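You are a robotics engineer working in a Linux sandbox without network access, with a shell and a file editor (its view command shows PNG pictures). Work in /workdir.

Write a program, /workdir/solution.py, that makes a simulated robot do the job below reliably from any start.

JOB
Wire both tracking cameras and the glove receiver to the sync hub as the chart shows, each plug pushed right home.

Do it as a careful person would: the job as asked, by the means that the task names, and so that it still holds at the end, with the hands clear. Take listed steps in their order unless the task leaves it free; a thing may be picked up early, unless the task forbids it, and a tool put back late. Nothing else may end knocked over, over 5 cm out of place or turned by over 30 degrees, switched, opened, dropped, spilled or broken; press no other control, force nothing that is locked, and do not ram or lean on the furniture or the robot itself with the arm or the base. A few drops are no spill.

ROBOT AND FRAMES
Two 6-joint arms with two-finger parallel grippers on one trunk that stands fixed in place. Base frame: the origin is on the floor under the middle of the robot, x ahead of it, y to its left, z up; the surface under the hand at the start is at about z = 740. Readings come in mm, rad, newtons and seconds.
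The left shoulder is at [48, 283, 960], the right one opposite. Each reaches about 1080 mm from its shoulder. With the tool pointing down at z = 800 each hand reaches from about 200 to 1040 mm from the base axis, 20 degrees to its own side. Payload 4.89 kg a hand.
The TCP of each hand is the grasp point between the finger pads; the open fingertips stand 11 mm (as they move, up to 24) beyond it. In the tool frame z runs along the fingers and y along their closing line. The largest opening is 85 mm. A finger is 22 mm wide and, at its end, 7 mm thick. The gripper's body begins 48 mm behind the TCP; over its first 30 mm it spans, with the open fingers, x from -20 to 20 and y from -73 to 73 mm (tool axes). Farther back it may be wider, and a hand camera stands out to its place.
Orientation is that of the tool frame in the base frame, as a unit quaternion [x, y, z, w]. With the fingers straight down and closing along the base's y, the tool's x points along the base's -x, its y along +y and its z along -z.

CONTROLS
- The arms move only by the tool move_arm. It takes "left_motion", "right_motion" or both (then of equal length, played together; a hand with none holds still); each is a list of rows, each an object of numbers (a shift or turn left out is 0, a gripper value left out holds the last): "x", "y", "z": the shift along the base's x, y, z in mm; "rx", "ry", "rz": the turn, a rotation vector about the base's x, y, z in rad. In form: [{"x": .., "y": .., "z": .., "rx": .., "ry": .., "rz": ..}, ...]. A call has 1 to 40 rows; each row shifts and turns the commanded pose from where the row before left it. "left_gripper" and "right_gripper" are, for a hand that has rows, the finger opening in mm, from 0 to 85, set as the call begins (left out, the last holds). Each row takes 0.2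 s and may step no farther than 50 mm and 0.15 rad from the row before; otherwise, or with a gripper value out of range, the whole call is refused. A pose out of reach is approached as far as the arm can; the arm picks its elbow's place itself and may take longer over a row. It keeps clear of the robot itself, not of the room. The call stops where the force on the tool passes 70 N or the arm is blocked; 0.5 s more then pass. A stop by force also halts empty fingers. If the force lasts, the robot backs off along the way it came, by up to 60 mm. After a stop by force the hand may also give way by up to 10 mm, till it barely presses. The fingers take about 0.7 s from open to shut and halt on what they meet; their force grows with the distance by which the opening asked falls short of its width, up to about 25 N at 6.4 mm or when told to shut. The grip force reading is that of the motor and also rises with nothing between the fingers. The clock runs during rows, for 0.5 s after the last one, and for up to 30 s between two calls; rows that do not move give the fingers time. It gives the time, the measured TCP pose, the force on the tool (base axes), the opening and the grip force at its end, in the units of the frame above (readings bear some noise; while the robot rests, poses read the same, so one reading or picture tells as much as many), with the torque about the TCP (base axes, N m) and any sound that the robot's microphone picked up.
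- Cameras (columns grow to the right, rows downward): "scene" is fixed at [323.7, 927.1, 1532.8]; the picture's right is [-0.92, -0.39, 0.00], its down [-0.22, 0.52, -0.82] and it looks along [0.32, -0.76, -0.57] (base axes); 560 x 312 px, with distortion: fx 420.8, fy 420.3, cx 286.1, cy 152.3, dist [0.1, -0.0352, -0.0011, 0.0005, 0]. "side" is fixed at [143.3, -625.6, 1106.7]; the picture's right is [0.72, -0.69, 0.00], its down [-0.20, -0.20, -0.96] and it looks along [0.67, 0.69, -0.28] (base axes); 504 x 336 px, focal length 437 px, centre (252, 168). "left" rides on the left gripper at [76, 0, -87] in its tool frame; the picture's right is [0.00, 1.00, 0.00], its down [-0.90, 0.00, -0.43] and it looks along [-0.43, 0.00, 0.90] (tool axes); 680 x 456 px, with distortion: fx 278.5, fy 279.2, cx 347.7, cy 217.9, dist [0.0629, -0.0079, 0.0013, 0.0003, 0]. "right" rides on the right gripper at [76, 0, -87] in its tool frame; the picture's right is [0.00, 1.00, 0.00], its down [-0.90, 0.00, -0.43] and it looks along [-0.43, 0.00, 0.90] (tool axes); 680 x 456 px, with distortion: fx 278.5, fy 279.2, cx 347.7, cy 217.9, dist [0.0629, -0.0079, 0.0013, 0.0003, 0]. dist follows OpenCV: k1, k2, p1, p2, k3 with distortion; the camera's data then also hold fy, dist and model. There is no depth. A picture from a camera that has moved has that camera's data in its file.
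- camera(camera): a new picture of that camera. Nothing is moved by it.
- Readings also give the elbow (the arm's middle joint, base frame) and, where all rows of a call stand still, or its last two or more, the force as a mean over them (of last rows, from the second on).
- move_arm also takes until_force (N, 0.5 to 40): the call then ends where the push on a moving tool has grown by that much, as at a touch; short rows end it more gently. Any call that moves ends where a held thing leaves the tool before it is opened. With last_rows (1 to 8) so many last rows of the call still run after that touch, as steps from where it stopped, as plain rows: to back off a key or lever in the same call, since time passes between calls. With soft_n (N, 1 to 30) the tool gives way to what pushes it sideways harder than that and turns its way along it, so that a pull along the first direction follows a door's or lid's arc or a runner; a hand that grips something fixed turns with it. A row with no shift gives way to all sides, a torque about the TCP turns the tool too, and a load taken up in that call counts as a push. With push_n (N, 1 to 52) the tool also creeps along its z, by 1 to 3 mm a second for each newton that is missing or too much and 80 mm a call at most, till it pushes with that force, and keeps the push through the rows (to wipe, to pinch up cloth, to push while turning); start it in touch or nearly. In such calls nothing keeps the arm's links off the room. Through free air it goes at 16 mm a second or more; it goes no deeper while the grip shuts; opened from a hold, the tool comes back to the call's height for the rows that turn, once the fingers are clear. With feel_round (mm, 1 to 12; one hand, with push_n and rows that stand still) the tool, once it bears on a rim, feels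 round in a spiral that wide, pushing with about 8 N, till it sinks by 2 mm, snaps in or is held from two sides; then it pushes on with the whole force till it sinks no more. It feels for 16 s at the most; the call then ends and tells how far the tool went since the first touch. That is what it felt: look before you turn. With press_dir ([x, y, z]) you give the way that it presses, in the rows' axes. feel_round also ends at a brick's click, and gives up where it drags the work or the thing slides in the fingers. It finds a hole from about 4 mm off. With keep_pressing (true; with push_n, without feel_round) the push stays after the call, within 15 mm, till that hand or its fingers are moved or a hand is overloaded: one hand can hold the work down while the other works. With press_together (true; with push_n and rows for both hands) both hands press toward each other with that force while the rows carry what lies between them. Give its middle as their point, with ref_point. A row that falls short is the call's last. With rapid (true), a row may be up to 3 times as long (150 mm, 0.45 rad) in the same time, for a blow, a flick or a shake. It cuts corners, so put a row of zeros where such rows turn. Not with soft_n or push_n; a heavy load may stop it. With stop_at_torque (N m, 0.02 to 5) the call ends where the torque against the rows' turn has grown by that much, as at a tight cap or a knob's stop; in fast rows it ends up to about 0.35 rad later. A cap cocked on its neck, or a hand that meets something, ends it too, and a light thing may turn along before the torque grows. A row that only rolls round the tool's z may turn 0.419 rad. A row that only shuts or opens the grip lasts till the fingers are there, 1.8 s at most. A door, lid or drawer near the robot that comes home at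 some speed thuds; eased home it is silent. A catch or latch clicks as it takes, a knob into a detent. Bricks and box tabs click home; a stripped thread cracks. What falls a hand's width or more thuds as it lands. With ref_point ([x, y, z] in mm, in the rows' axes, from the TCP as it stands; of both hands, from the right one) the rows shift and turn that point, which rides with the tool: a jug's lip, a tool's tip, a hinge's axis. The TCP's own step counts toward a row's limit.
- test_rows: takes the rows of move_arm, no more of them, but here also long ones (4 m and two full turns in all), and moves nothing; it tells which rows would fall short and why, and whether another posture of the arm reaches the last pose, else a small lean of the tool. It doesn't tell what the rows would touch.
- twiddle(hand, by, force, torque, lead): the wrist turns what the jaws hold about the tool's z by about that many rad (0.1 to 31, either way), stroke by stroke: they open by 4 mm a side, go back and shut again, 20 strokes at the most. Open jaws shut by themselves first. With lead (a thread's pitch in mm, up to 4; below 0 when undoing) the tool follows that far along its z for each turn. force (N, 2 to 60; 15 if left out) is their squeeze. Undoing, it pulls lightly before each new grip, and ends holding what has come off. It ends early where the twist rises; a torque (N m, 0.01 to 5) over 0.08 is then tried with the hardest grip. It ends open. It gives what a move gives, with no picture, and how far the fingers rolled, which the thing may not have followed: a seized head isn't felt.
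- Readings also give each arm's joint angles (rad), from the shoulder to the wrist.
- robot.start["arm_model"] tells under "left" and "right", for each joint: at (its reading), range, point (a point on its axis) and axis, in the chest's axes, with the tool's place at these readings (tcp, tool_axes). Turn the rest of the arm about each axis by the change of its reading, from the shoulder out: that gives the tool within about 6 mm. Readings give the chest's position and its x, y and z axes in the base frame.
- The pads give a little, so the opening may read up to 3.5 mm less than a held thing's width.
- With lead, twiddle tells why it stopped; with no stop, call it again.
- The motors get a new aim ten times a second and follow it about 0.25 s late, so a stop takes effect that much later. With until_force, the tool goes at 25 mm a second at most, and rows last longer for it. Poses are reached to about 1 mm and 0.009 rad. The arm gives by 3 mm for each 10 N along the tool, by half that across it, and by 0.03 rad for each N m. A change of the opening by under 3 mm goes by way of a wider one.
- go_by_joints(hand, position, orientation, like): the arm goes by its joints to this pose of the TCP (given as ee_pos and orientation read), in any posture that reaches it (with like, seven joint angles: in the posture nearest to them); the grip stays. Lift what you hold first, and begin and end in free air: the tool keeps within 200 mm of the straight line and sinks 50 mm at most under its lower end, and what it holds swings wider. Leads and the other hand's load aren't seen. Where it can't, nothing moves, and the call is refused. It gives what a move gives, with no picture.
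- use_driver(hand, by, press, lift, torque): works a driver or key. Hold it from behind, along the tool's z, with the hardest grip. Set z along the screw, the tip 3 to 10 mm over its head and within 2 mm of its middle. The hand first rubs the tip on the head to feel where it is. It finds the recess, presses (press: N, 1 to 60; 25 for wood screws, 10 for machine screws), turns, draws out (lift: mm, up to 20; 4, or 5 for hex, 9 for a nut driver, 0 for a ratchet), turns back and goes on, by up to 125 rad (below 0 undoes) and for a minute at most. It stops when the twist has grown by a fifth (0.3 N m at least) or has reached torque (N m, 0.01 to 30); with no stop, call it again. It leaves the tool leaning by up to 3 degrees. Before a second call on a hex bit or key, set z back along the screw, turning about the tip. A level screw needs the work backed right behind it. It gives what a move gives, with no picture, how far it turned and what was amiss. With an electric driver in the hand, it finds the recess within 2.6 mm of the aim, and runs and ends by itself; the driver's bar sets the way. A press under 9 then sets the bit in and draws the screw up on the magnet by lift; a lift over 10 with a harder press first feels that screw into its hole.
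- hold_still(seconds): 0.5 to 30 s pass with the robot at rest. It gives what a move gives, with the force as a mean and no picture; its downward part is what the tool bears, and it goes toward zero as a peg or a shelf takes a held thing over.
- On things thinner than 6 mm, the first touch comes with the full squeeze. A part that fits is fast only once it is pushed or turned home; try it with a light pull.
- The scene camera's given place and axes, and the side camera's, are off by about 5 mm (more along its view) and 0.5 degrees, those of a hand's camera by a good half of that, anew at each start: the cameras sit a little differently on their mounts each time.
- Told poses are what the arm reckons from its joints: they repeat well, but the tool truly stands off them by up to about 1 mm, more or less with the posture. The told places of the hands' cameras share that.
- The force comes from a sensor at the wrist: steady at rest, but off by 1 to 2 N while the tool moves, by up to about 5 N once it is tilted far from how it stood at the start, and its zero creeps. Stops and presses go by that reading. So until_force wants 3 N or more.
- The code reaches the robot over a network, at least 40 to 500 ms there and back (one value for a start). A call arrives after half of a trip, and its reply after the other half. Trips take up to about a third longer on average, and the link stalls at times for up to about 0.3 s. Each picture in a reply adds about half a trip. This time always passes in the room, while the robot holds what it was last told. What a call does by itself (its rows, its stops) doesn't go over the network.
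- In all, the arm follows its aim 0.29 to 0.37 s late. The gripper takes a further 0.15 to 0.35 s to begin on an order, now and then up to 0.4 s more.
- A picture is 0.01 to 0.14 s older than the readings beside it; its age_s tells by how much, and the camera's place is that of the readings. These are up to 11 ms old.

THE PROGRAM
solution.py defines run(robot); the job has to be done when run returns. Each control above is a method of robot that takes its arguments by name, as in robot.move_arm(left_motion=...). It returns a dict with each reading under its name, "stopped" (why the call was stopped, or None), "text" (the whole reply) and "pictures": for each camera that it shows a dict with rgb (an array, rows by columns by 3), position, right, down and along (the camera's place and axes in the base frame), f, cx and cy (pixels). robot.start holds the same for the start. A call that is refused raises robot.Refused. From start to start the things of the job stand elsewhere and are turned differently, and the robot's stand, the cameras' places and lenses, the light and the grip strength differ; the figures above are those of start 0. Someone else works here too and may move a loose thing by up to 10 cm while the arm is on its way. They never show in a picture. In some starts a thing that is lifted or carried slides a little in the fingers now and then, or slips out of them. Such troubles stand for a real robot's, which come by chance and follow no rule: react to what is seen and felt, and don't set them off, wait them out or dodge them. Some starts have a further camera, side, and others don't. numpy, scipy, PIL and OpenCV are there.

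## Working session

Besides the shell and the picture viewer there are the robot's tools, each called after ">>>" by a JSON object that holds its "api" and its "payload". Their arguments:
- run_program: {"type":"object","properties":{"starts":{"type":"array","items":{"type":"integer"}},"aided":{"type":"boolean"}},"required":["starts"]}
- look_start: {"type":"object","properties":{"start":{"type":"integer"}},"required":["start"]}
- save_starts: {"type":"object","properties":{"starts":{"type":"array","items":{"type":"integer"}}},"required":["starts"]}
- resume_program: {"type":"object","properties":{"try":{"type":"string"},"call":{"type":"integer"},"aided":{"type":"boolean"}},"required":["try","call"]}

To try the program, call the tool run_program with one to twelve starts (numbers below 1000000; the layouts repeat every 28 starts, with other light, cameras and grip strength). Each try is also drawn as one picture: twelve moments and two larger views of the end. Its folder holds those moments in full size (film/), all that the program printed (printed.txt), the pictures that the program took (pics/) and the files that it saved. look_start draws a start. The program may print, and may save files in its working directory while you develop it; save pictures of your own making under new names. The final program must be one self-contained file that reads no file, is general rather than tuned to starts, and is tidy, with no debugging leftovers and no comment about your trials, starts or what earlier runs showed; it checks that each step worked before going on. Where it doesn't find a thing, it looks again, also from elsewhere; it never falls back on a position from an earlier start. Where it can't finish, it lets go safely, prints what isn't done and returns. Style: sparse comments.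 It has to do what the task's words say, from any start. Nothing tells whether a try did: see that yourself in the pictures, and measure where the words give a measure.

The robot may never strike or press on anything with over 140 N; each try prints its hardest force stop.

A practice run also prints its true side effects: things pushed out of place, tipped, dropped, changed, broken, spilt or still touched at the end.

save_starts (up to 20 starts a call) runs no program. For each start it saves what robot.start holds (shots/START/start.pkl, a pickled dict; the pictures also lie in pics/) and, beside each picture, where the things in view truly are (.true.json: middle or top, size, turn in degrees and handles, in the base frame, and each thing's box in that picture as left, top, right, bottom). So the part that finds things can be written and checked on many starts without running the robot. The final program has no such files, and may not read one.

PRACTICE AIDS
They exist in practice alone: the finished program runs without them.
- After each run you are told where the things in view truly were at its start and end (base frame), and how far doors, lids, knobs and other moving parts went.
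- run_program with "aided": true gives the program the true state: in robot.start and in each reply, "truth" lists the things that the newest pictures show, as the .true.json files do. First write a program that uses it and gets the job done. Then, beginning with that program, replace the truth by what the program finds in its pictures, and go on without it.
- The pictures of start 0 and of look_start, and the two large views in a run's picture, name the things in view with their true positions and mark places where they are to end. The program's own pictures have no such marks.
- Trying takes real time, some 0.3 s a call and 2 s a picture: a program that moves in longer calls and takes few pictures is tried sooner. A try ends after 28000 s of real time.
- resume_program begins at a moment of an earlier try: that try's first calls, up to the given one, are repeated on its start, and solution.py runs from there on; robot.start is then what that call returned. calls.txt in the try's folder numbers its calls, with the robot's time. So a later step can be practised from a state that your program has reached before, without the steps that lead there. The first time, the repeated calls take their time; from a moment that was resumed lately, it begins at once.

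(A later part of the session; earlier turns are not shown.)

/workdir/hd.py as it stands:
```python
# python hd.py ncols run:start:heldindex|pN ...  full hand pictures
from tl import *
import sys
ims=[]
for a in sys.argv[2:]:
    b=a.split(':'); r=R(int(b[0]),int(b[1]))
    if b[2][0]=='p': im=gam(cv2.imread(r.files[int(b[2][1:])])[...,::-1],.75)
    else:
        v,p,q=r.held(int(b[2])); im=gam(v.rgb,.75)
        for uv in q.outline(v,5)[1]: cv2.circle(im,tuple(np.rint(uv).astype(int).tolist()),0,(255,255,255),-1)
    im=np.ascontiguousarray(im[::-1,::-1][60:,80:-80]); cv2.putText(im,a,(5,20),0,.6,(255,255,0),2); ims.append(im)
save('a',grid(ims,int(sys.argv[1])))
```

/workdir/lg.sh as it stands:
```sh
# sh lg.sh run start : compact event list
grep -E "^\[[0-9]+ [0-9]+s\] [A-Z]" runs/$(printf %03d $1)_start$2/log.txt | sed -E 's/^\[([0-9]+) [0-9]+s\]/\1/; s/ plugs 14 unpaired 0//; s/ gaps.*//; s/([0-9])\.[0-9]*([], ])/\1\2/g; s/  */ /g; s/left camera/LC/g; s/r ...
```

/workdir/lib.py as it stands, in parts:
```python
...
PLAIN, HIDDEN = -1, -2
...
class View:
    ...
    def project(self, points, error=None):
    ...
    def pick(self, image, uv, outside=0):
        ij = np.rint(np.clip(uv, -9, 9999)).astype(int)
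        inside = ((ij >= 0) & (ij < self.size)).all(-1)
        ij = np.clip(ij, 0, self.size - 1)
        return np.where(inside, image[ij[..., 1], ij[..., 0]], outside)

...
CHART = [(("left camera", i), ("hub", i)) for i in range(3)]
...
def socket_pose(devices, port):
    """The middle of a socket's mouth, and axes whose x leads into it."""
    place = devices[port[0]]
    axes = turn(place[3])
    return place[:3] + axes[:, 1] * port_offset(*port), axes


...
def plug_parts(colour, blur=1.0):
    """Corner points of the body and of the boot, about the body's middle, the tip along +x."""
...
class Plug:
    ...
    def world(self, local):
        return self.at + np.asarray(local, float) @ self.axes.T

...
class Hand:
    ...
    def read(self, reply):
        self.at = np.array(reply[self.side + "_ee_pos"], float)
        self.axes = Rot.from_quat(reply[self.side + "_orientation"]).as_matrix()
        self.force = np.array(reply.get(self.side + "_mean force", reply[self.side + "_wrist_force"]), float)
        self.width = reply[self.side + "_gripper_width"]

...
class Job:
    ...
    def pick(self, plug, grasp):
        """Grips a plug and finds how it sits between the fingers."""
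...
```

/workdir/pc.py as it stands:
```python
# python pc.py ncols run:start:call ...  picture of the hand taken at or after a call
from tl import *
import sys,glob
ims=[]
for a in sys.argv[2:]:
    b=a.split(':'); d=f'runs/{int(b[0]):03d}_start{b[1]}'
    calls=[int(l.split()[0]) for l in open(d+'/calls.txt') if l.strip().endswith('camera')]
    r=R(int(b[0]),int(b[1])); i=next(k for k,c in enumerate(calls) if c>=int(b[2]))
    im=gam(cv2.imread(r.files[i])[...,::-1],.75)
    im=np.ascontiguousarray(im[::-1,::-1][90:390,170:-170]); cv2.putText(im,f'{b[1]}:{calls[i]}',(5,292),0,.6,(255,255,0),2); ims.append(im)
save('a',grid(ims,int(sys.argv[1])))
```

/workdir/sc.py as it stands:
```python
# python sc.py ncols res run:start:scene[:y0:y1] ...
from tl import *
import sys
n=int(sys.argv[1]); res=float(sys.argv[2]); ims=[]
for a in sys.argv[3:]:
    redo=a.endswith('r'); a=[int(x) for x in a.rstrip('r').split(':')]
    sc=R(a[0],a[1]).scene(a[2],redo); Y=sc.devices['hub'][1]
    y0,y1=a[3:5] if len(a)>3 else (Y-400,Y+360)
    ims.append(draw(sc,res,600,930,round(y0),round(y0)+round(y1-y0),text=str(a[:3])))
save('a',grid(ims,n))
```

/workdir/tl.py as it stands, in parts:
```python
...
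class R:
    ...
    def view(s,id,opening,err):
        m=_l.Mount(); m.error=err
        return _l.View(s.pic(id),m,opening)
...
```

```bash
cd /workdir && sh lg.sh 8 46 | head -30 | cut -c1-260; sh lg.sh 8 38 | cut -c1-260; python pc.py 4 8:46:334 8:46:337 8:46:339 8:46:344
```

```text
47 s0 | STEP red [862 170 747] -8 LC 2 l 0 25 [[-2 -0 -4]] [-2 0] | SNAP LC 2
74 s1 | STEP red [857 121 747] -23 hub 2 l 0 25 [[-2 -0 -4]] [-2 -0] | SNAP hub 2
101 s2 | MOVE red [848 -103 747] -4 [810 -47 747] r 0 25 [[-2 -0 -4]] [-2 -0]
124 s3 | STEP blue [851 65 747] 17 hub 3 l 0 25 [[-2 -0 -4]] [-2 -0] | SNAP hub 3
151 s4 | STEP blue [867 16 747] 4 RC 0 r 0 25 [[-2 -0 -4]] [-2 -0] | SNAP RC 0
177 s5 | STEP red [845 -155 747] -4 RC 2 r 0 25 [[-2 -0 -4]] [-2 -0] | SNAP RC 2
203 s6 | STEP yellow [784 -14 747] 10 RC 1 r 0 25 [[-2 -0 -4]] [-2 -0] | SNAP RC 1
229 s7 | STEP yellow [784 36 747] 53 hub 4 l 3 25 [[-2 9 9] [-2 0 9] [-2 0 -4]] [-2 0] | SNAP hub 4
256 s8 | STEP red [819 -43 747] 37 hub 5 l 0 25 [[-2 -0 -4]] [-2 -0] | SNAP hub 5
283 s9 | STEP green [797 -250 747] -20 hub 6 r 0 25 [[-2 -0 -4]] [-2 0] | SNAP hub 6
309 s10 | STEP green [781 -242 747] -70 G 0 r 0 25 [[-2 0 -4]] [-2 0] | SNAP G 0
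335 s11 | STEP yellow [826 261 747] -8 LC 1 l 4 25 [[-6 20 9] [-6 0 9] [-6 0 -4]] [-2 -16] | NOSNAP LC 1
362 s12 | PUSH HOME LC 1 2.39
384 s13 | STEP yellow [828 201 747] -27 hub 1 l 1 25 [[-2 -0 -3]] [-44 0] | SNAP hub 1
411 s14 | STEP blue [788 358 747] 6 hub 0 l 0 25 [[-2 0 -4]] [-2 0] | SNAP hub 0
438 s15 | PUSH HOME LC 1 3.82 | SETBACK the plug is no longer where it was
454 s16 plugs 13 unpaired 1 | PUSH HOME LC 1 3.74 | SETBACK the plug is no longer where it was
470 s17 | PUSH HOME LC 1 3.69 | SETBACK the plug is no longer where it was
486 s18 | PUSH HOME LC 1 3.99 | SETBACK the plug is no longer where it was
502 s19 | PUSH HOME hub 1 0.85
524 s20 | PUSH HOME LC 1 3.83 | SETBACK the plug is no longer where it was
540 s21 | PUSH HOME LC 1 4.01 | SETBACK the plug is no longer where it was
556 s22 | PUSH HOME LC 1 3.76 | SETBACK the plug is no longer where it was
572 s23 | PUSH HOME LC 1 4.48 | SETBACK the plug is no longer where it was
588 s24 | PUSH HOME LC 1 4.27 | SETBACK the plug is no longer where it was
604 s25 | PUSH HOME LC 1 4.1 | SETBACK the plug is no longer where it was
620 s26 | PUSH HOME LC 1 4.07 | SETBACK the plug is no longer where it was
636 s27 | PUSH HOME LC 1 4.16 | SETBACK the plug is no longer where it was
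652 s28 | PUSH HOME LC 1 4.05 | SETBACK the plug is no longer where it was

47 s0 | STEP blue [844 29 747] 17 hub 3 l 0 25 [[-2 0 -4]] [-2 0] | SNAP hub 3
74 s1 | MOVE blue [861 -20 747] 8 [829 -41 747] r 0 25 [[-2 0 -4]] [-2 -0]
97 s2 | STEP yellow [761 -59 747] -15 hub 4 r 0 25 [[-2 -0 -4]] [-2 -0] | SNAP hub 4
123 s3 | STEP yellow [762 -120 747] -60 RC 1 r 0 25 [[-2 -0 -4]] [-2 0] | SNAP RC 1
149 s4 | STEP blue [836 -42 747] -20 RC 0 r 0 25 [[-2 -0 -4]] [-2 0] | SNAP RC 0
175 s5 | STEP red [854 145 747] -2 LC 2 l 0 25 [[-2 0 -4]] [-2 -0] | SNAP LC 2
202 s6 | STEP red [854 95 747] -15 hub 2 l 0 25 [[-2 0 -4]] [-2 0] | SNAP hub 2
229 s7 | STEP blue [848 280 747] 37 hub 0 l 0 25 [[-2 0 -4]] [-2 -0] | SNAP hub 0
256 s8 | STEP blue [820 319 747] 55 LC 0 l 0 25 [[-2 0 -4]] [-2 -0] | SNAP LC 0
283 s9 | STEP yellow [771 218 747] -1 LC 1 l 0 25 [[-2 -0 -4]] [-2 -0] | SNAP LC 1
310 s10 | STEP yellow [790 139 747] -42 hub 1 l 0 25 [[-2 -0 -4]] [-2 0] | SNAP hub 1
337 s11 | STEP green [768 -280 747] 20 hub 6 r 1 25 [[-2 0 -1]] [-2 0] | SNAP hub 6
363 s12 | STEP red [870 -199 747] 10 RC 2 r 5 19 [[-10 -0 -1]] [-2 -0] | SNAP RC 2
389 s13 | STEP green [728 -286 747] -91 G 0 r 0 25 [[-2 -0 -4]] [-2 -0] | SNAP G 0
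415 s14 | BLOCKED red [874 -142 747] | DRAG [[719 -159 740]] [-17 -31 0] 13.9
433 s15 | BLOCKED red [851 -141 747] | DRAG [[772 -167 740]] [-72 -5 0] 9.6
451 s16 | STEP green [850 -84 751] 42 hub 6 r 0 25 [[-2 0 -2]] [-2 -0] | SNAP hub 6
477 s17 | STEP green [881 -282 771] -10 G 0 r 0 25 [[-2 0 -4]] [-18 -0] | SETBACK the lead was held back
499 s18 | STEP green [880 -282 771] -11 G 0 r 2 25 [[-6 0 -4]] [-18 0] | SNAP G 0
525 s19 | BLOCKED red [833 -131 747] | DRAG [[728 -199 740]] [-33 50 0] 7.53
543 s20 | STEP red [751 -117 747] 63 hub 5 r 4 21 [[40 -9 7] [40 0 7] [40 0 -4] [-2 0 -4]] [-2 0] | SETBACK the fingers met something on the way in
560 s21 | PUSH HOME hub 3 2.95
583 s22 | PUSH HOME RC 1 3.07
605 s23 | PUSH HOME hub 4 1.49
627 s24 | STEP red [743 -144 747] 70 hub 5 r 4 25 [[-2 20 9] [-2 -0 9] [-2 -0 -4]] [-10 -0] | SNAP hub 5
653 s25 | BLOCKED blue [870 -90 747] | DRAG [[770 -104 751]] [8 -39 0] 16.98
671 s26 | BLOCKED blue [886 -104 747] | DRAG [[844 -103 743]] [-50 -19 0] 3.36
689 s27 | STEP blue [870 -124 747] -5 RC 0 r 0 25 [[-2 0 -4]] [-10 0] | SNAP RC 0
715 s28
```

View /workdir/v/a.png

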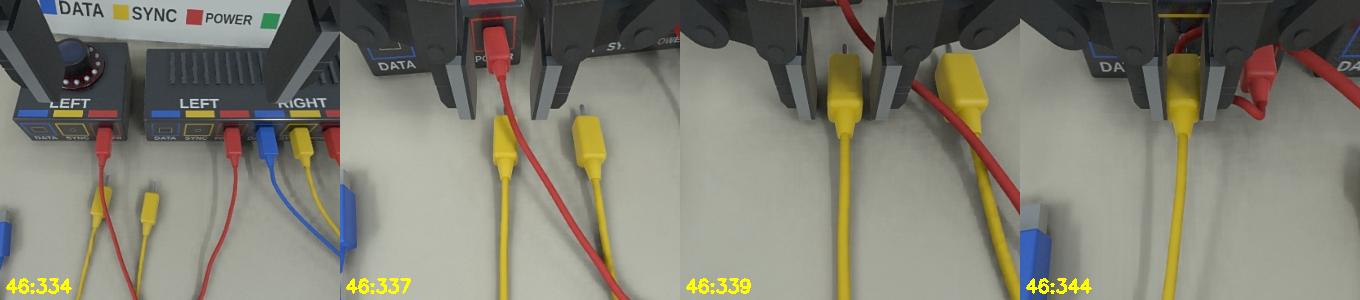

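```bash
cd /workdir && cat > t20.py <<'E'
from tl import *
import glob,re,sys
from lib import *
def fouled(view, plug, mouth, axes):
    uv = view.project(mouth + np.array([(0, y, z) for y in range(-6, 7) for z in range(-9, 9)]) @ axes.T)
    hull = cv2.convexHull(view.project(plug.world(plug_parts(plug.colour)[0])).astype(np.float32))
    uv = uv[[cv2.pointPolygonTest(hull, tuple(p), True) < -3 for p in uv]]
    return (view.pick(view.label, uv, PLAIN) != PLAIN).sum(), len(uv)
out=[];gaps={c:[] for c in range(4)}
for d in sorted(glob.glob('runs/00[78]_*')):
    run,st=int(d[5:8]),int(d.split('start')[1]); r=R(run,st)
    for s in r.S['scenes']:
        for p in s['plugs']:
            if p['port']: gaps[p['colour']].append(p['gap'])
    for i,h in enumerate(r.S['held']):
        q=Plug(h[3],h[6],h[7])
        dev=r.S['scenes'][0]['hands'][h[0][1]=='right'][1]
        for link in CHART:
            for port in link:
                m,ax=socket_pose(dev,port)
                if np.linalg.norm(m-5*ax[:,0]-q.tip)<4:
                    v=r.view(*h[:3]); out.append(fouled(v,q,m,ax)+(run,st,i,h[3]))
out.sort(reverse=True); print(len(out),out[:14]); print(np.percentile([o[1] for o in out],[0,50,100]))
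for c in gaps: print(c,len(gaps[c]),np.percentile(gaps[c],[0,1,10,50,90,97,99,100]))
E
OMP_NUM_THREADS=1 python t20.py; grep -n -A26 "^\[335 " runs/008_start46/log.txt | cut -c1-200 | sed -n 3,26p
```

```text
317 [(np.int64(92), 210, 8, 46, 46, 1), (np.int64(92), 182, 8, 46, 56, 0), (np.int64(59), 143, 8, 42, 30, 0), (np.int64(50), 182, 8, 50, 41, 0), (np.int64(50), 159, 8, 51, 14, 0), (np.int64(46), 143, 7, 9, 60, 0), (np.int64(44), 156, 7, 9, 39, 0), (np.int64(44), 130, 7, 12, 54, 0), (np.int64(43), 169, 8, 45, 26, 0), (np.int64(42), 195, 7, 26, 11, 0), (np.int64(42), 169, 7, 15, 26, 0), (np.int64(35), 169, 8, 46, 18, 0), (np.int64(35), 169, 7, 12, 50, 0), (np.int64(34), 182, 8, 34, 39, 0)]
[ 67. 169. 234.]
0 798 [-0.94 -0.79 -0.38  0.15  0.63  0.88  1.07  2.95]
1 1047 [-1.66 -0.78 -0.32  0.26  0.83  1.34  3.82  4.77]
2 942 [-1.89 -1.34 -0.37  0.1   0.74  1.11  1.34  1.79]
3 284 [-1.03 -0.78 -0.56 -0.17  0.38  0.56  0.66  0.82]
191-[337 1122s]   fit 43 (161, 'left') d [ 0.21 -0.92 -0.02] [ 0.06  0.05 -0.4 ] in tool [-6.66 -1.23 73.07] 0.87
192-[338 1131s]    mv l [818.4 262.5 766.1] [ 0.28 -0.16 -0.24] F [-0.6 -0.2  0.7] w 24.8 
193-[339 1133s]   fit 44 (162, 'left') d [0. 0. 0.] [0. 0. 0.] in tool [-6.12 -0.24 19.63] 0.87
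194-[340 1139s]    mv l [818.4 262.6 766.3] [0.  0.1 0.2] F [-0.57 -0.31  0.59] w 15.2 
195-[341 1140s]   fit 45 (163, 'left') d [ 0.23  0.71 -0.05] [-0.05  0.34  0.31] in tool [-6.43  0.71 19.97] 0.99
196-[342 1152s]    mv l [813.8 246.1 814.5] [-0.36 -0.94 -0.05] F [-0.89 -0.57 -0.67] w 15.2 
197-[343 1169s]    mv l [856.3 296.  788.9] [ 0.05  0.77 -0.04] F [-1.17 -0.42  0.78] w 14.7 
198-[344 1171s]   fit 46 (164, 'left') d [ 0.09  0.01 -0.01] [ 0.04  0.05 -0.12] in tool [-6.52  0.72 19.99] 1.0
199-[345 1180s]    mv l [865.3 295.1 788.9] [-0.46 -0.27 -0.28] F [-3.69 -0.15 -0.12] w 14.7 
200-[345 1180s] entered 4.04 2.52 side [ 4.04 -0.27 -0.28] [-2.52  0.27 -0.9 ]
201-[346 1189s]    mv l [874.2 295.2 788.8] [-5.44 -0.17 -0.38] F [-21.68   0.33   2.98] w 14.7 
202-[347 1193s]    mv l [875.8 294.9 788.3] [-6.34 -0.47 -0.88] F [-22.76   0.41   1.59] w 15.2 
203-[348 1197s]    mv l [875.6 294.9 787.9] [-1.2  -0.47 -1.28] F [-8.1 -0.2 -0.9] w 14.7 
204-[348 1197s] NOSNAP ('left camera', 1)
205-[349 1203s]    mv l [875.3 295.1 788.2] [-1.5  -0.27 -0.98] F [-0.48  0.31  0.53] w 20.7 
206-[350 1207s]    mv l [872.8 294.7 891.5] [ 1.69 -0.41  1.5 ] F [-0.1 -0.6 -0.2] w 21.2 
207-[362 1230s] SCENE 12 plugs 14 unpaired 0 gaps [-0.46 -0.19  0.    2.39 -0.17 -0.34 -0.27 -0.25 -0.3  -0.38 -0.47]
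208-[362 1230s] PUSH HOME ('left camera', 1) 2.39
209-[364 1239s]   fit 47 (173, 'left') d [-0.   -0.27 -0.03] [-0.44  0.06  0.59] in tool [-2.49 -0.55 54.82] 0.98
210-[365 1247s]    mv l [876.3 296.5 788.4] [-0.53  0.38 -0.44] F [-0.3 -0.1  0.7] w 20.7 
211-[366 1253s]    mv l [876.3 294.9 788.4] [ 0.  -1.6  0. ] F [-0.29 -2.79  0.44] w 15.2 
212-[367 1255s]   fit 48 (174, 'left') d [-0.23  0.7  -0.02] [-0.02  0.01 -0.14] in tool [-2.86  0.7  19.1 ] 0.96
213-[368 1261s]    mv l [877.6 294.7 788.7] [-5.89 -0.2   0.3 ] F [-20.7   -2.97   3.71] w 15.2 
214-[369 1265s]    mv l [878.2 294.9 788.4] [-7.79 -0.    0.  ] F [-26.15  -2.03   3.37] w 14.7 
```

```bash
cd /workdir && python - <<'E'
s=open('t20.py').read()
s=s.replace("    return (view.pick(view.label, uv, PLAIN) != PLAIN).sum(), len(uv)","""    uv2 = view.project(mouth + np.array([(0, y, z) for y in range(-6, 7) for z in range(-14, 9)]) @ axes.T)
    l=view.pick(view.label, uv2, PLAIN); l1=view.pick(view.label, uv, PLAIN)
    return int(((l != PLAIN)&(l!=plug.colour)).sum()), int((l1==plug.colour).sum())""")
s+="\nprint(sorted([o for o in out if o[-1]],key=lambda o:-o[1])[:10])"
open('t20.py','w').write(s)
E
OMP_NUM_THREADS=1 python t20.py; python hd.py 3 8:46:56 8:42:30 8:46:46
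```

```text
317 [(103, 0, 8, 46, 46, 1), (82, 10, 8, 46, 56, 0), (6, 0, 8, 35, 45, 1), (0, 59, 8, 42, 30, 0), (0, 50, 8, 51, 14, 0), (0, 50, 8, 50, 41, 0), (0, 46, 7, 9, 60, 0), (0, 44, 7, 12, 54, 0), (0, 44, 7, 9, 39, 0), (0, 43, 8, 45, 26, 0), (0, 42, 7, 26, 11, 0), (0, 42, 7, 15, 26, 0), (0, 35, 8, 46, 18, 0), (0, 35, 7, 12, 50, 0)]
[ 0.  0. 59.]
0 798 [-0.94 -0.79 -0.38  0.15  0.63  0.88  1.07  2.95]
1 1047 [-1.66 -0.78 -0.32  0.26  0.83  1.34  3.82  4.77]
2 942 [-1.89 -1.34 -0.37  0.1   0.74  1.11  1.34  1.79]
3 284 [-1.03 -0.78 -0.56 -0.17  0.38  0.56  0.66  0.82]
[(0, 29, 8, 33, 7, 2), (0, 26, 8, 50, 53, 2), (0, 24, 7, 4, 38, 2), (0, 21, 8, 50, 45, 2), (0, 21, 8, 34, 55, 2), (0, 21, 8, 33, 3, 2), (0, 20, 7, 4, 15, 1), (0, 18, 8, 44, 7, 2), (0, 18, 8, 34, 35, 2), (0, 18, 7, 26, 20, 2)]
```

View /workdir/v/a.png

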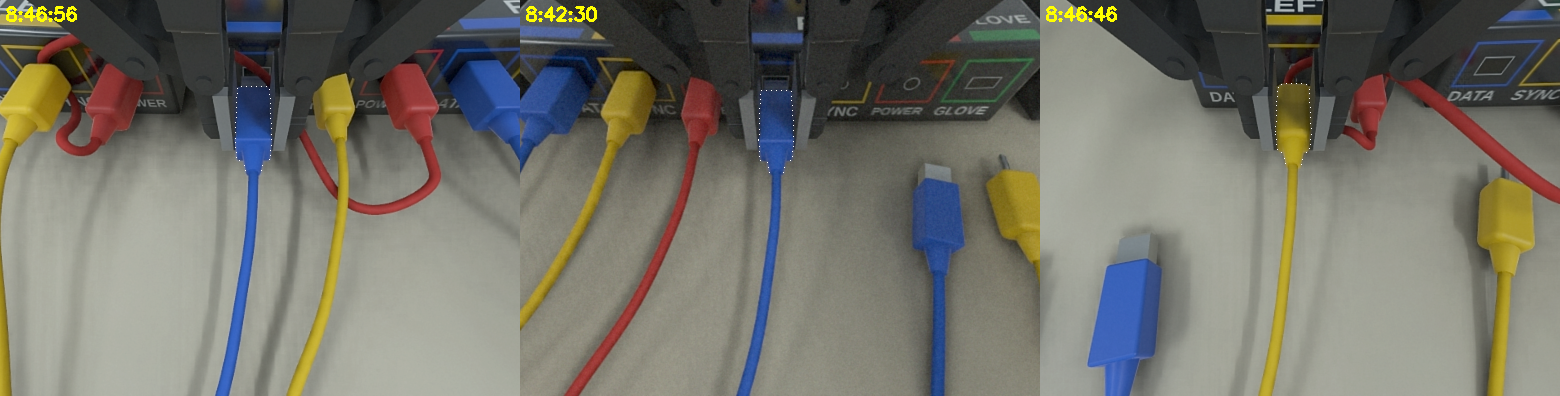

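```bash
cd /workdir && grep -l pop runs/00[678]_*/log.txt; for s in 008_start35 008_start38 008_start44; do echo == $s; grep -B6 -A1 "pop" runs/$s/log.txt | cut -c1-170 | sed 's/  */ /g' | head -30; done
```

```text
runs/006_start4/log.txt
runs/008_start35/log.txt
runs/008_start38/log.txt
runs/008_start44/log.txt
runs/008_start46/log.txt
== 008_start35
[559 1861s] STEP green [ 880.63 -282.12 769.45] -12 ('glove receiver', 0) ('r', 2.9, 25, ([[-5.69, -0. , -4.96]]), ([-18., -0.]))
[561 1866s] fit 67 (265, 'right') d [-1.03 -0.31 -0.05] [-0.1 0.13 -0.95] in tool [-6.62 -0.7 55.29] 1.0
[562 1868s] mv r [ 870.7 -280.4 788.1] [ 0.71 -0.16 -0.08] F [ 0.3 -0.6 -0.5] w 24.8 
[563 1869s] fit 68 (266, 'right') d [0. 0. 0.] [0. 0. 0.] in tool [-6.52 -0.68 19.73] 1.0
[564 1871s] mv r [ 870.6 -280.5 788.2] [-0.1 -0.1 0.1] F [-0.06 -0.85 -0.46] w 15.2 
[565 1872s] fit 69 (267, 'right') d [ 0.38 -0.57 -0.12] [ 0.07 0.81 -0.13] in tool [-6.28 -0.57 20.01] 0.92
[566 1877s] mv r [ 852.4 -277. 814. ] [-0.57 -0.14 -0.05] F [ 0.34 -0.73 -1.56] w 15.2 ['heard: pop']
[567 1882s] mv r [ 861.4 -286.6 788.5] [ 0.25 0.11 -0.47] F [-0.17 -0.81 -0.53] w 15.2 
== 008_start38
[433 1388s] BLOCKED red [ 851.95 -141.93 747.5 ]
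[433 1388s] DRAG [[ 772.58 -167.75 740.8 ]] [-72.56 -5.97 0. ] 9.6
[435 1396s] mv r [ 773.3 -167.8 764.7] [ 0.72 -0.05 0.1 ] F [-0.3 -0.3 0.1] w 13.6 
[436 1400s] mv r [ 773.4 -167.8 764.7] [0.1 0. 0. ] F [-0.19 -0.8 -0.2 ] w 3.2 
[437 1406s] mv r [ 746.9 -169.7 768.2] [46.06 4.07 0.5 ] F [ 0.5 -0.2 1. ] w 3.2 ['stopped in row 5 (right hand): the force on the tool changed by as much as was a
[438 1410s] mv r [ 747.8 -170. 767.8] [ 0.9 -0.3 -0.4] F [ 0.34 -0.22 0.29] w 9.6 
[439 1415s] mv r [ 747.7 -170.1 890.1] [-0.5 0.18 0.1 ] F [ 0.3 0.2 -0.1] w 9.6 ['heard: pop']
[451 1434s] SCENE 16 plugs 14 unpaired 0 gaps [0.3 0.3 0.51 0.53 0.43 0.22 0.8 0.43 0.44 0.07 0.62]
--
[499 1552s] STEP green [ 880.09 -282.16 771.21] -11 ('glove receiver', 0) ('r', 2.7, 25, ([[-6. , 0. , -4.58]]), ([-18., 0.]))
[501 1560s] fit 62 (236, 'right') d [-0.43 -0.37 -0.03] [-0.3 0.09 0.08] in tool [-5.99 -0.28 55.08] 1.0
[502 1562s] mv r [ 871.4 -281. 789.8] [ 0.37 -0.51 -0.46] F [-0.4 0.6 0.4] w 24.8 
[503 1563s] fit 63 (237, 'right') d [0. 0. 0.] [0. 0. 0.] in tool [-6.28 -0.37 20.03] 1.0
[504 1566s] mv r [ 871.3 -281. 790.1] [-0.1 0. 0.3] F [-0.4 -0.67 0.26] w 15.2 
[505 1567s] fit 64 (238, 'right') d [-0.07 0.4 -0.09] [-0.12 0.69 -0.09] in tool [-6.08 0.4 19.84] 0.93
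[506 1574s] mv r [ 853.2 -276.7 814.3] [-0.41 0.99 -0.17] F [-0.67 -0.11 -0.78] w 15.2 ['heard: pop']
[507 1583s] mv r [ 861.3 -286.9 788.7] [ 0.3 -0.23 -0.23] F [-0.13 0.25 -0.07] w 15.2 
--
[543 1690s] STEP red [ 751.99 -117.17 747.5 ] 63 ('hub', 5) ('r', 4.8, 21, ([[40. , -9. , 7.32], [40. , 0. , 7.32], [40. , 0. , -4.58], [-2. , 0. , -4.58
[545 1699s] fit 66 (256, 'right') d [-0.3 -0.02 -0.02] [0.02 0.05 0.14] in tool [-1.9 -0.48 73.28] 1.0
[546 1714s] mv r [ 755.3 -115.2 767. ] [5.51 6.24 0.44] F [ 2.5 -0.1 0.9] w 20.8 ['stopped in row 32 (right hand): the force on the tool changed by as much as was as
[547 1720s] mv r [ 755. -114.8 767.1] [-0.3 0.4 0.1] F [2.52 0.39 0.76] w 28.0 
[548 1733s] mv r [ 758.6 -121. 877.8] [ 7.05 0.12 -12.2 ] F [ 33.1 4.9 -27.3] w 25.2 
[548 1733s] SETBACK the fingers met something on the way in
[549 1740s] mv l [798.4 408.6 979.8] [-0.13 -0.08 -0.19] F [-1.2 0.7 0.5] w 84.8 ['heard: pop']
[549 1740s] mv r [785.8 -34.2 992.5] [-8.69 -0.75 12.51] F [-0.5 -0.2 -0.5] w 85.2 ['heard: pop']
[560 1756s] SCENE 21 plugs 14 unpaired 0 gaps [ 0.47 0.6 2.95 3.01 0.41 1.52 0.61 0.23 0.95 -0.07 -0.21 0.23]
== 008_start44
[378 1261s] mv r [ 875.8 -287. 890.1] [ 0.66 -0.66 0.1 ] F [ 0.8 -0.3 -0.8] w 22.0 
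[390 1283s] SCENE 13 plugs 14 unpaired 0 gaps [-0.14 -0.24 -0.81 -0.23 -0.57 -0.26 0.04 -0.16 -0.11 -0.39 -0.64 0.11 -0.6 ]
[390 1284s] STEP blue [738.04 188.11 747.5 ] -4 ('hub', 0) ('l', 5.4, 21, ([[ 43. , -20. , 7.32], [ 43. , 0. , 7.32], [ 43. , 0. , -4.58], [ 1. , 0.
[392 1292s] fit 52 (186, 'left') d [ 0.69 -1.04 0.01] [-0.01 0.01 -0.23] in tool [ 0.32 -0.52 72.47] 0.87
[393 1305s] mv l [748.8 187.2 766.2] [12.07 -0.53 0.28] F [-0.2 0.2 0.6] w 20.8 ['stopped in row 36 (left hand): the force on the tool changed by as much as was ask
[394 1310s] mv l [749.1 187.1 766.4] [ 0.3 -0.1 0.2] F [-0.02 -0.16 0.33] w 26.7 
[395 1316s] mv l [742.1 188.7 890.1] [-0.23 0.91 0.1 ] F [ 0.1 -0.1 0.1] w 26.7 ['heard: pop']
[395 1316s] SETBACK the fingers met something on the way in
```

```bash
cd /workdir && sh lg.sh 8 35 | tail -12 | cut -c1-200; python - <<'E'
from tl import *
r=R(8,35)
for i,s in enumerate(r.S['scenes']):
    print(i,[(p['at'].round().tolist(),round(np.degrees(np.arctan2(p['axes'][1,0],p['axes'][0,0])))) for p in s['plugs'] if p['colour']==3]) if i>12 else 0
E
python sc.py 3 0.7 8:35:17:-340:40 8:35:19:-340:40 8:35:20:-340:40
```

```text
333 s11 | STEP yellow [821 -63 747] 40 hub 4 r 4 25 [[-26 9 11] [-26 0 11] [-26 0 -3] [-6 -0 -3]] [-2 -0] | SNAP hub 4
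360 s12 | STEP red [872 -203 747] 1 hub 5 r 5 21 [[-9 0 -1]] [-10 0] | SNAP hub 5
386 s13 | BLOCKED blue [830 -34 747] | DRAG [[753 -25 740]] [-82 54 0] 2.81
404 s14 | STEP blue [747 6 747] -15 RC 0 r 11 21 [[-10 -0 -1]] [-18 0] | SETBACK the fingers met something on the way in
421 s15 plugs 13 unpaired 1 | STEP blue [747 6 747] -15 RC 0 r 12 19 [[-10 9 11] [-10 0 11] [-10 0 -3]] [-18 0] | SETBACK the fingers met something on the way in
438 s16 plugs 13 unpaired 1 | STEP blue [747 6 747] -15 RC 0 r 13 19 [[-10 -9 12] [-10 -0 12] [-10 -0 -1]] [-18 -0] | SNAP RC 0
465 s17 plugs 13 unpaired 1 | STEP blue [790 24 747] 54 hub 3 l 0 25 [[-2 0 -4]] [-2 0] | SNAP hub 3
492 s18 plugs 13 unpaired 1 | HIDDEN [926 -246 747] | DRAG [[856 -211 740]] [-111 35 0] 3.08
510 s19 | STEP green [882 -282 770] -12 G 0 r 0 25 [[-2 -0 -4]] [-18 -0] | SETBACK the lead was held back
532 s20 | STEP red [798 -219 747] -57 RC 2 r 1 21 [[-2 0 -4]] [-10 0] | SNAP RC 2
559 s21 | STEP green [880 -282 769] -12 G 0 r 2 25 [[-5 -0 -4]] [-18 -0] | SNAP G 0
585 s22
13 [([885.0, -287.0, 770.0], 0), ([884.0, -73.0, 771.0], 0)]
14 [([885.0, -287.0, 770.0], 0), ([884.0, -73.0, 770.0], 0)]
15 [([884.0, -73.0, 771.0], 0), ([884.0, -287.0, 770.0], 0)]
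16 [([884.0, -287.0, 770.0], 0), ([883.0, -72.0, 771.0], 0)]
17 [([884.0, -286.0, 770.0], 0), ([884.0, -72.0, 771.0], 0)]
18 [([884.0, -287.0, 770.0], 0), ([883.0, -73.0, 771.0], 0)]
19 [([883.0, -74.0, 771.0], 3), ([882.0, -282.0, 771.0], -12)]
20 [([883.0, -74.0, 771.0], 3), ([881.0, -282.0, 770.0], -12)]
21 [([883.0, -73.0, 771.0], 2), ([881.0, -282.0, 769.0], -12)]
22 [([883.0, -73.0, 771.0], 3), ([884.0, -287.0, 770.0], 0)]
```

View /workdir/v/a.png

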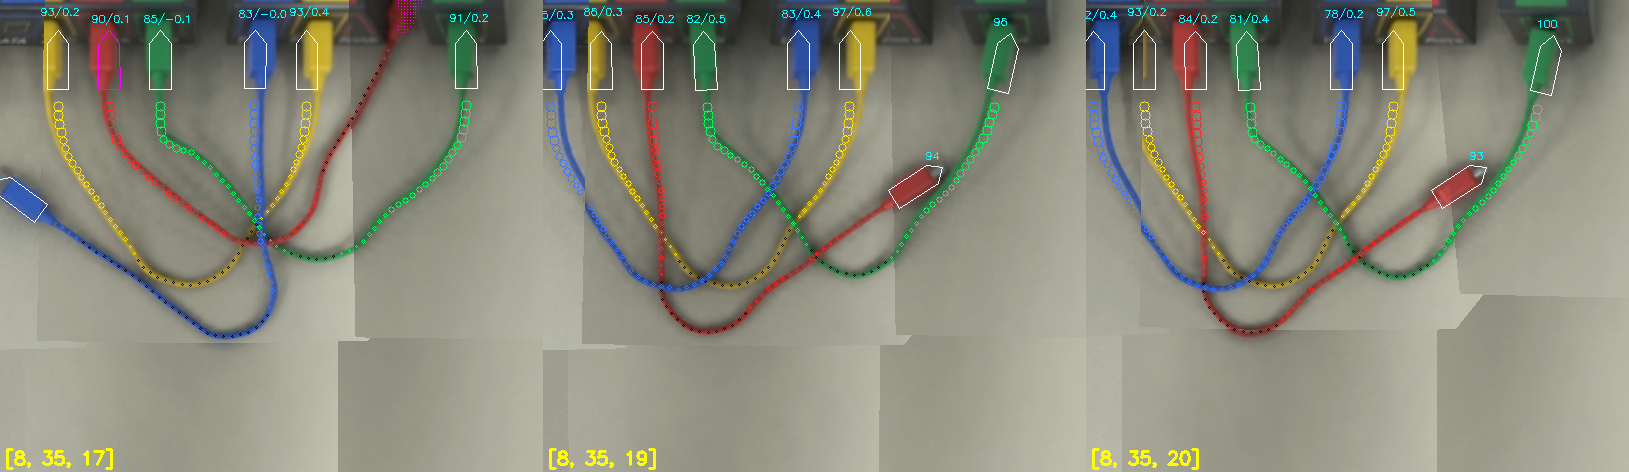

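```bash
cd /workdir && cat ed.py && diff -q src src_run8; grep -n "cable_before\|fouled" src/*.py; cat sim.py
```

```text
def sub(p,pairs):
    s=open(p).read()
    for a,b in pairs:
        if isinstance(a,tuple):
            i=s.index(a[0]); j=s.index(a[1],i) if a[1] else len(s); s=s[:i]+b+s[j:]
        else:
            assert s.count(a)==1,(p,a,s.count(a)); s=s.replace(a,b)
    open(p,'w').write(s)
Files src/e_plan.py and src_run8/e_plan.py differ
from t16 import *
import lib,time,multiprocessing as mp
lib.note=lambda *a:None
def sim(a):
    run,st=a; r=R(run,st); sc=r.scene(0); rng=np.random.default_rng(st)
    class Rb: start=start(0)
    j=Job(Rb); j.hands=r.hands(); j.devices=sc.devices; out=[]; t=time.time(); hard=moves=0
    for n in range(40):
        j.home={p.port:0 for p in sc.plugs if p.port}
        if len(j.home)==14: break
        g,act=next((c for c in j.actions(sc) if c[0]),(None,None))
        if not g or act==j.drag:
            p,goal,_=next(ranked_steps(sc,j.hands,[])); c=18
        else: p,goal=act.args[1:]; c=g.cost
        hard+=c>2.8; moves+=not goal.port
        out.append(COLOUR_NAMES[p.colour][0]+(goal.port[0][0].upper()+str(goal.port[1]) if goal.port else '>%d,%d'%tuple((goal.at-p.at)[:2]))+('!%d'%c if c>2.8 else ''))
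        m=p.mate
        if goal.port and not m.port:
            d=dragged(m,p,goal); m.at,m.axes=d.at+np.r_[rng.normal(0,5,2),0],d.axes
        p.at,p.axes,p.port=goal.at+(0 if goal.port else np.r_[rng.normal(0,2,2),0]),goal.axes,goal.port
        cb=lead_shape(p,m); T=np.linspace(0,1,len(cb)); cb[:,1]+=rng.normal(0,4)*np.sin(T*np.pi)**2
        cb[:,2]=np.interp(T,[0,.4 if p.port else .1,.6 if m.port else .9,1],[p.at[2],750 if p.port else 742,750 if m.port else 742,m.at[2]])
        for q in sc.plugs:
            if q not in(p,m) and not q.port: cb[:,2]=np.maximum(cb[:,2],757-.3*np.maximum(0,np.linalg.norm((cb-q.at)[:,:2],axis=1)-14)*(1 if np.linalg.norm((cb-q.at)[:,:2],axis=1).min()<14 else 99))
        p.cable=densify(np.vstack([p.tail,cb]),6); m.cable=p.cable[::-1]
    return hard,moves,f'{st}: '+' '.join(out)+' %ds'%(time.time()-t)
if __name__=='__main__':
    A=[(int(d[5:8]),int(d.split('start')[1])) for d in sorted(glob.glob('runs/00[78]_start*'))]
    res=mp.Pool(2).map(sim,A,1)
    for x in res: print(x[2])
    print(sum(x[0] for x in res),sum(x[1] for x in res))
```

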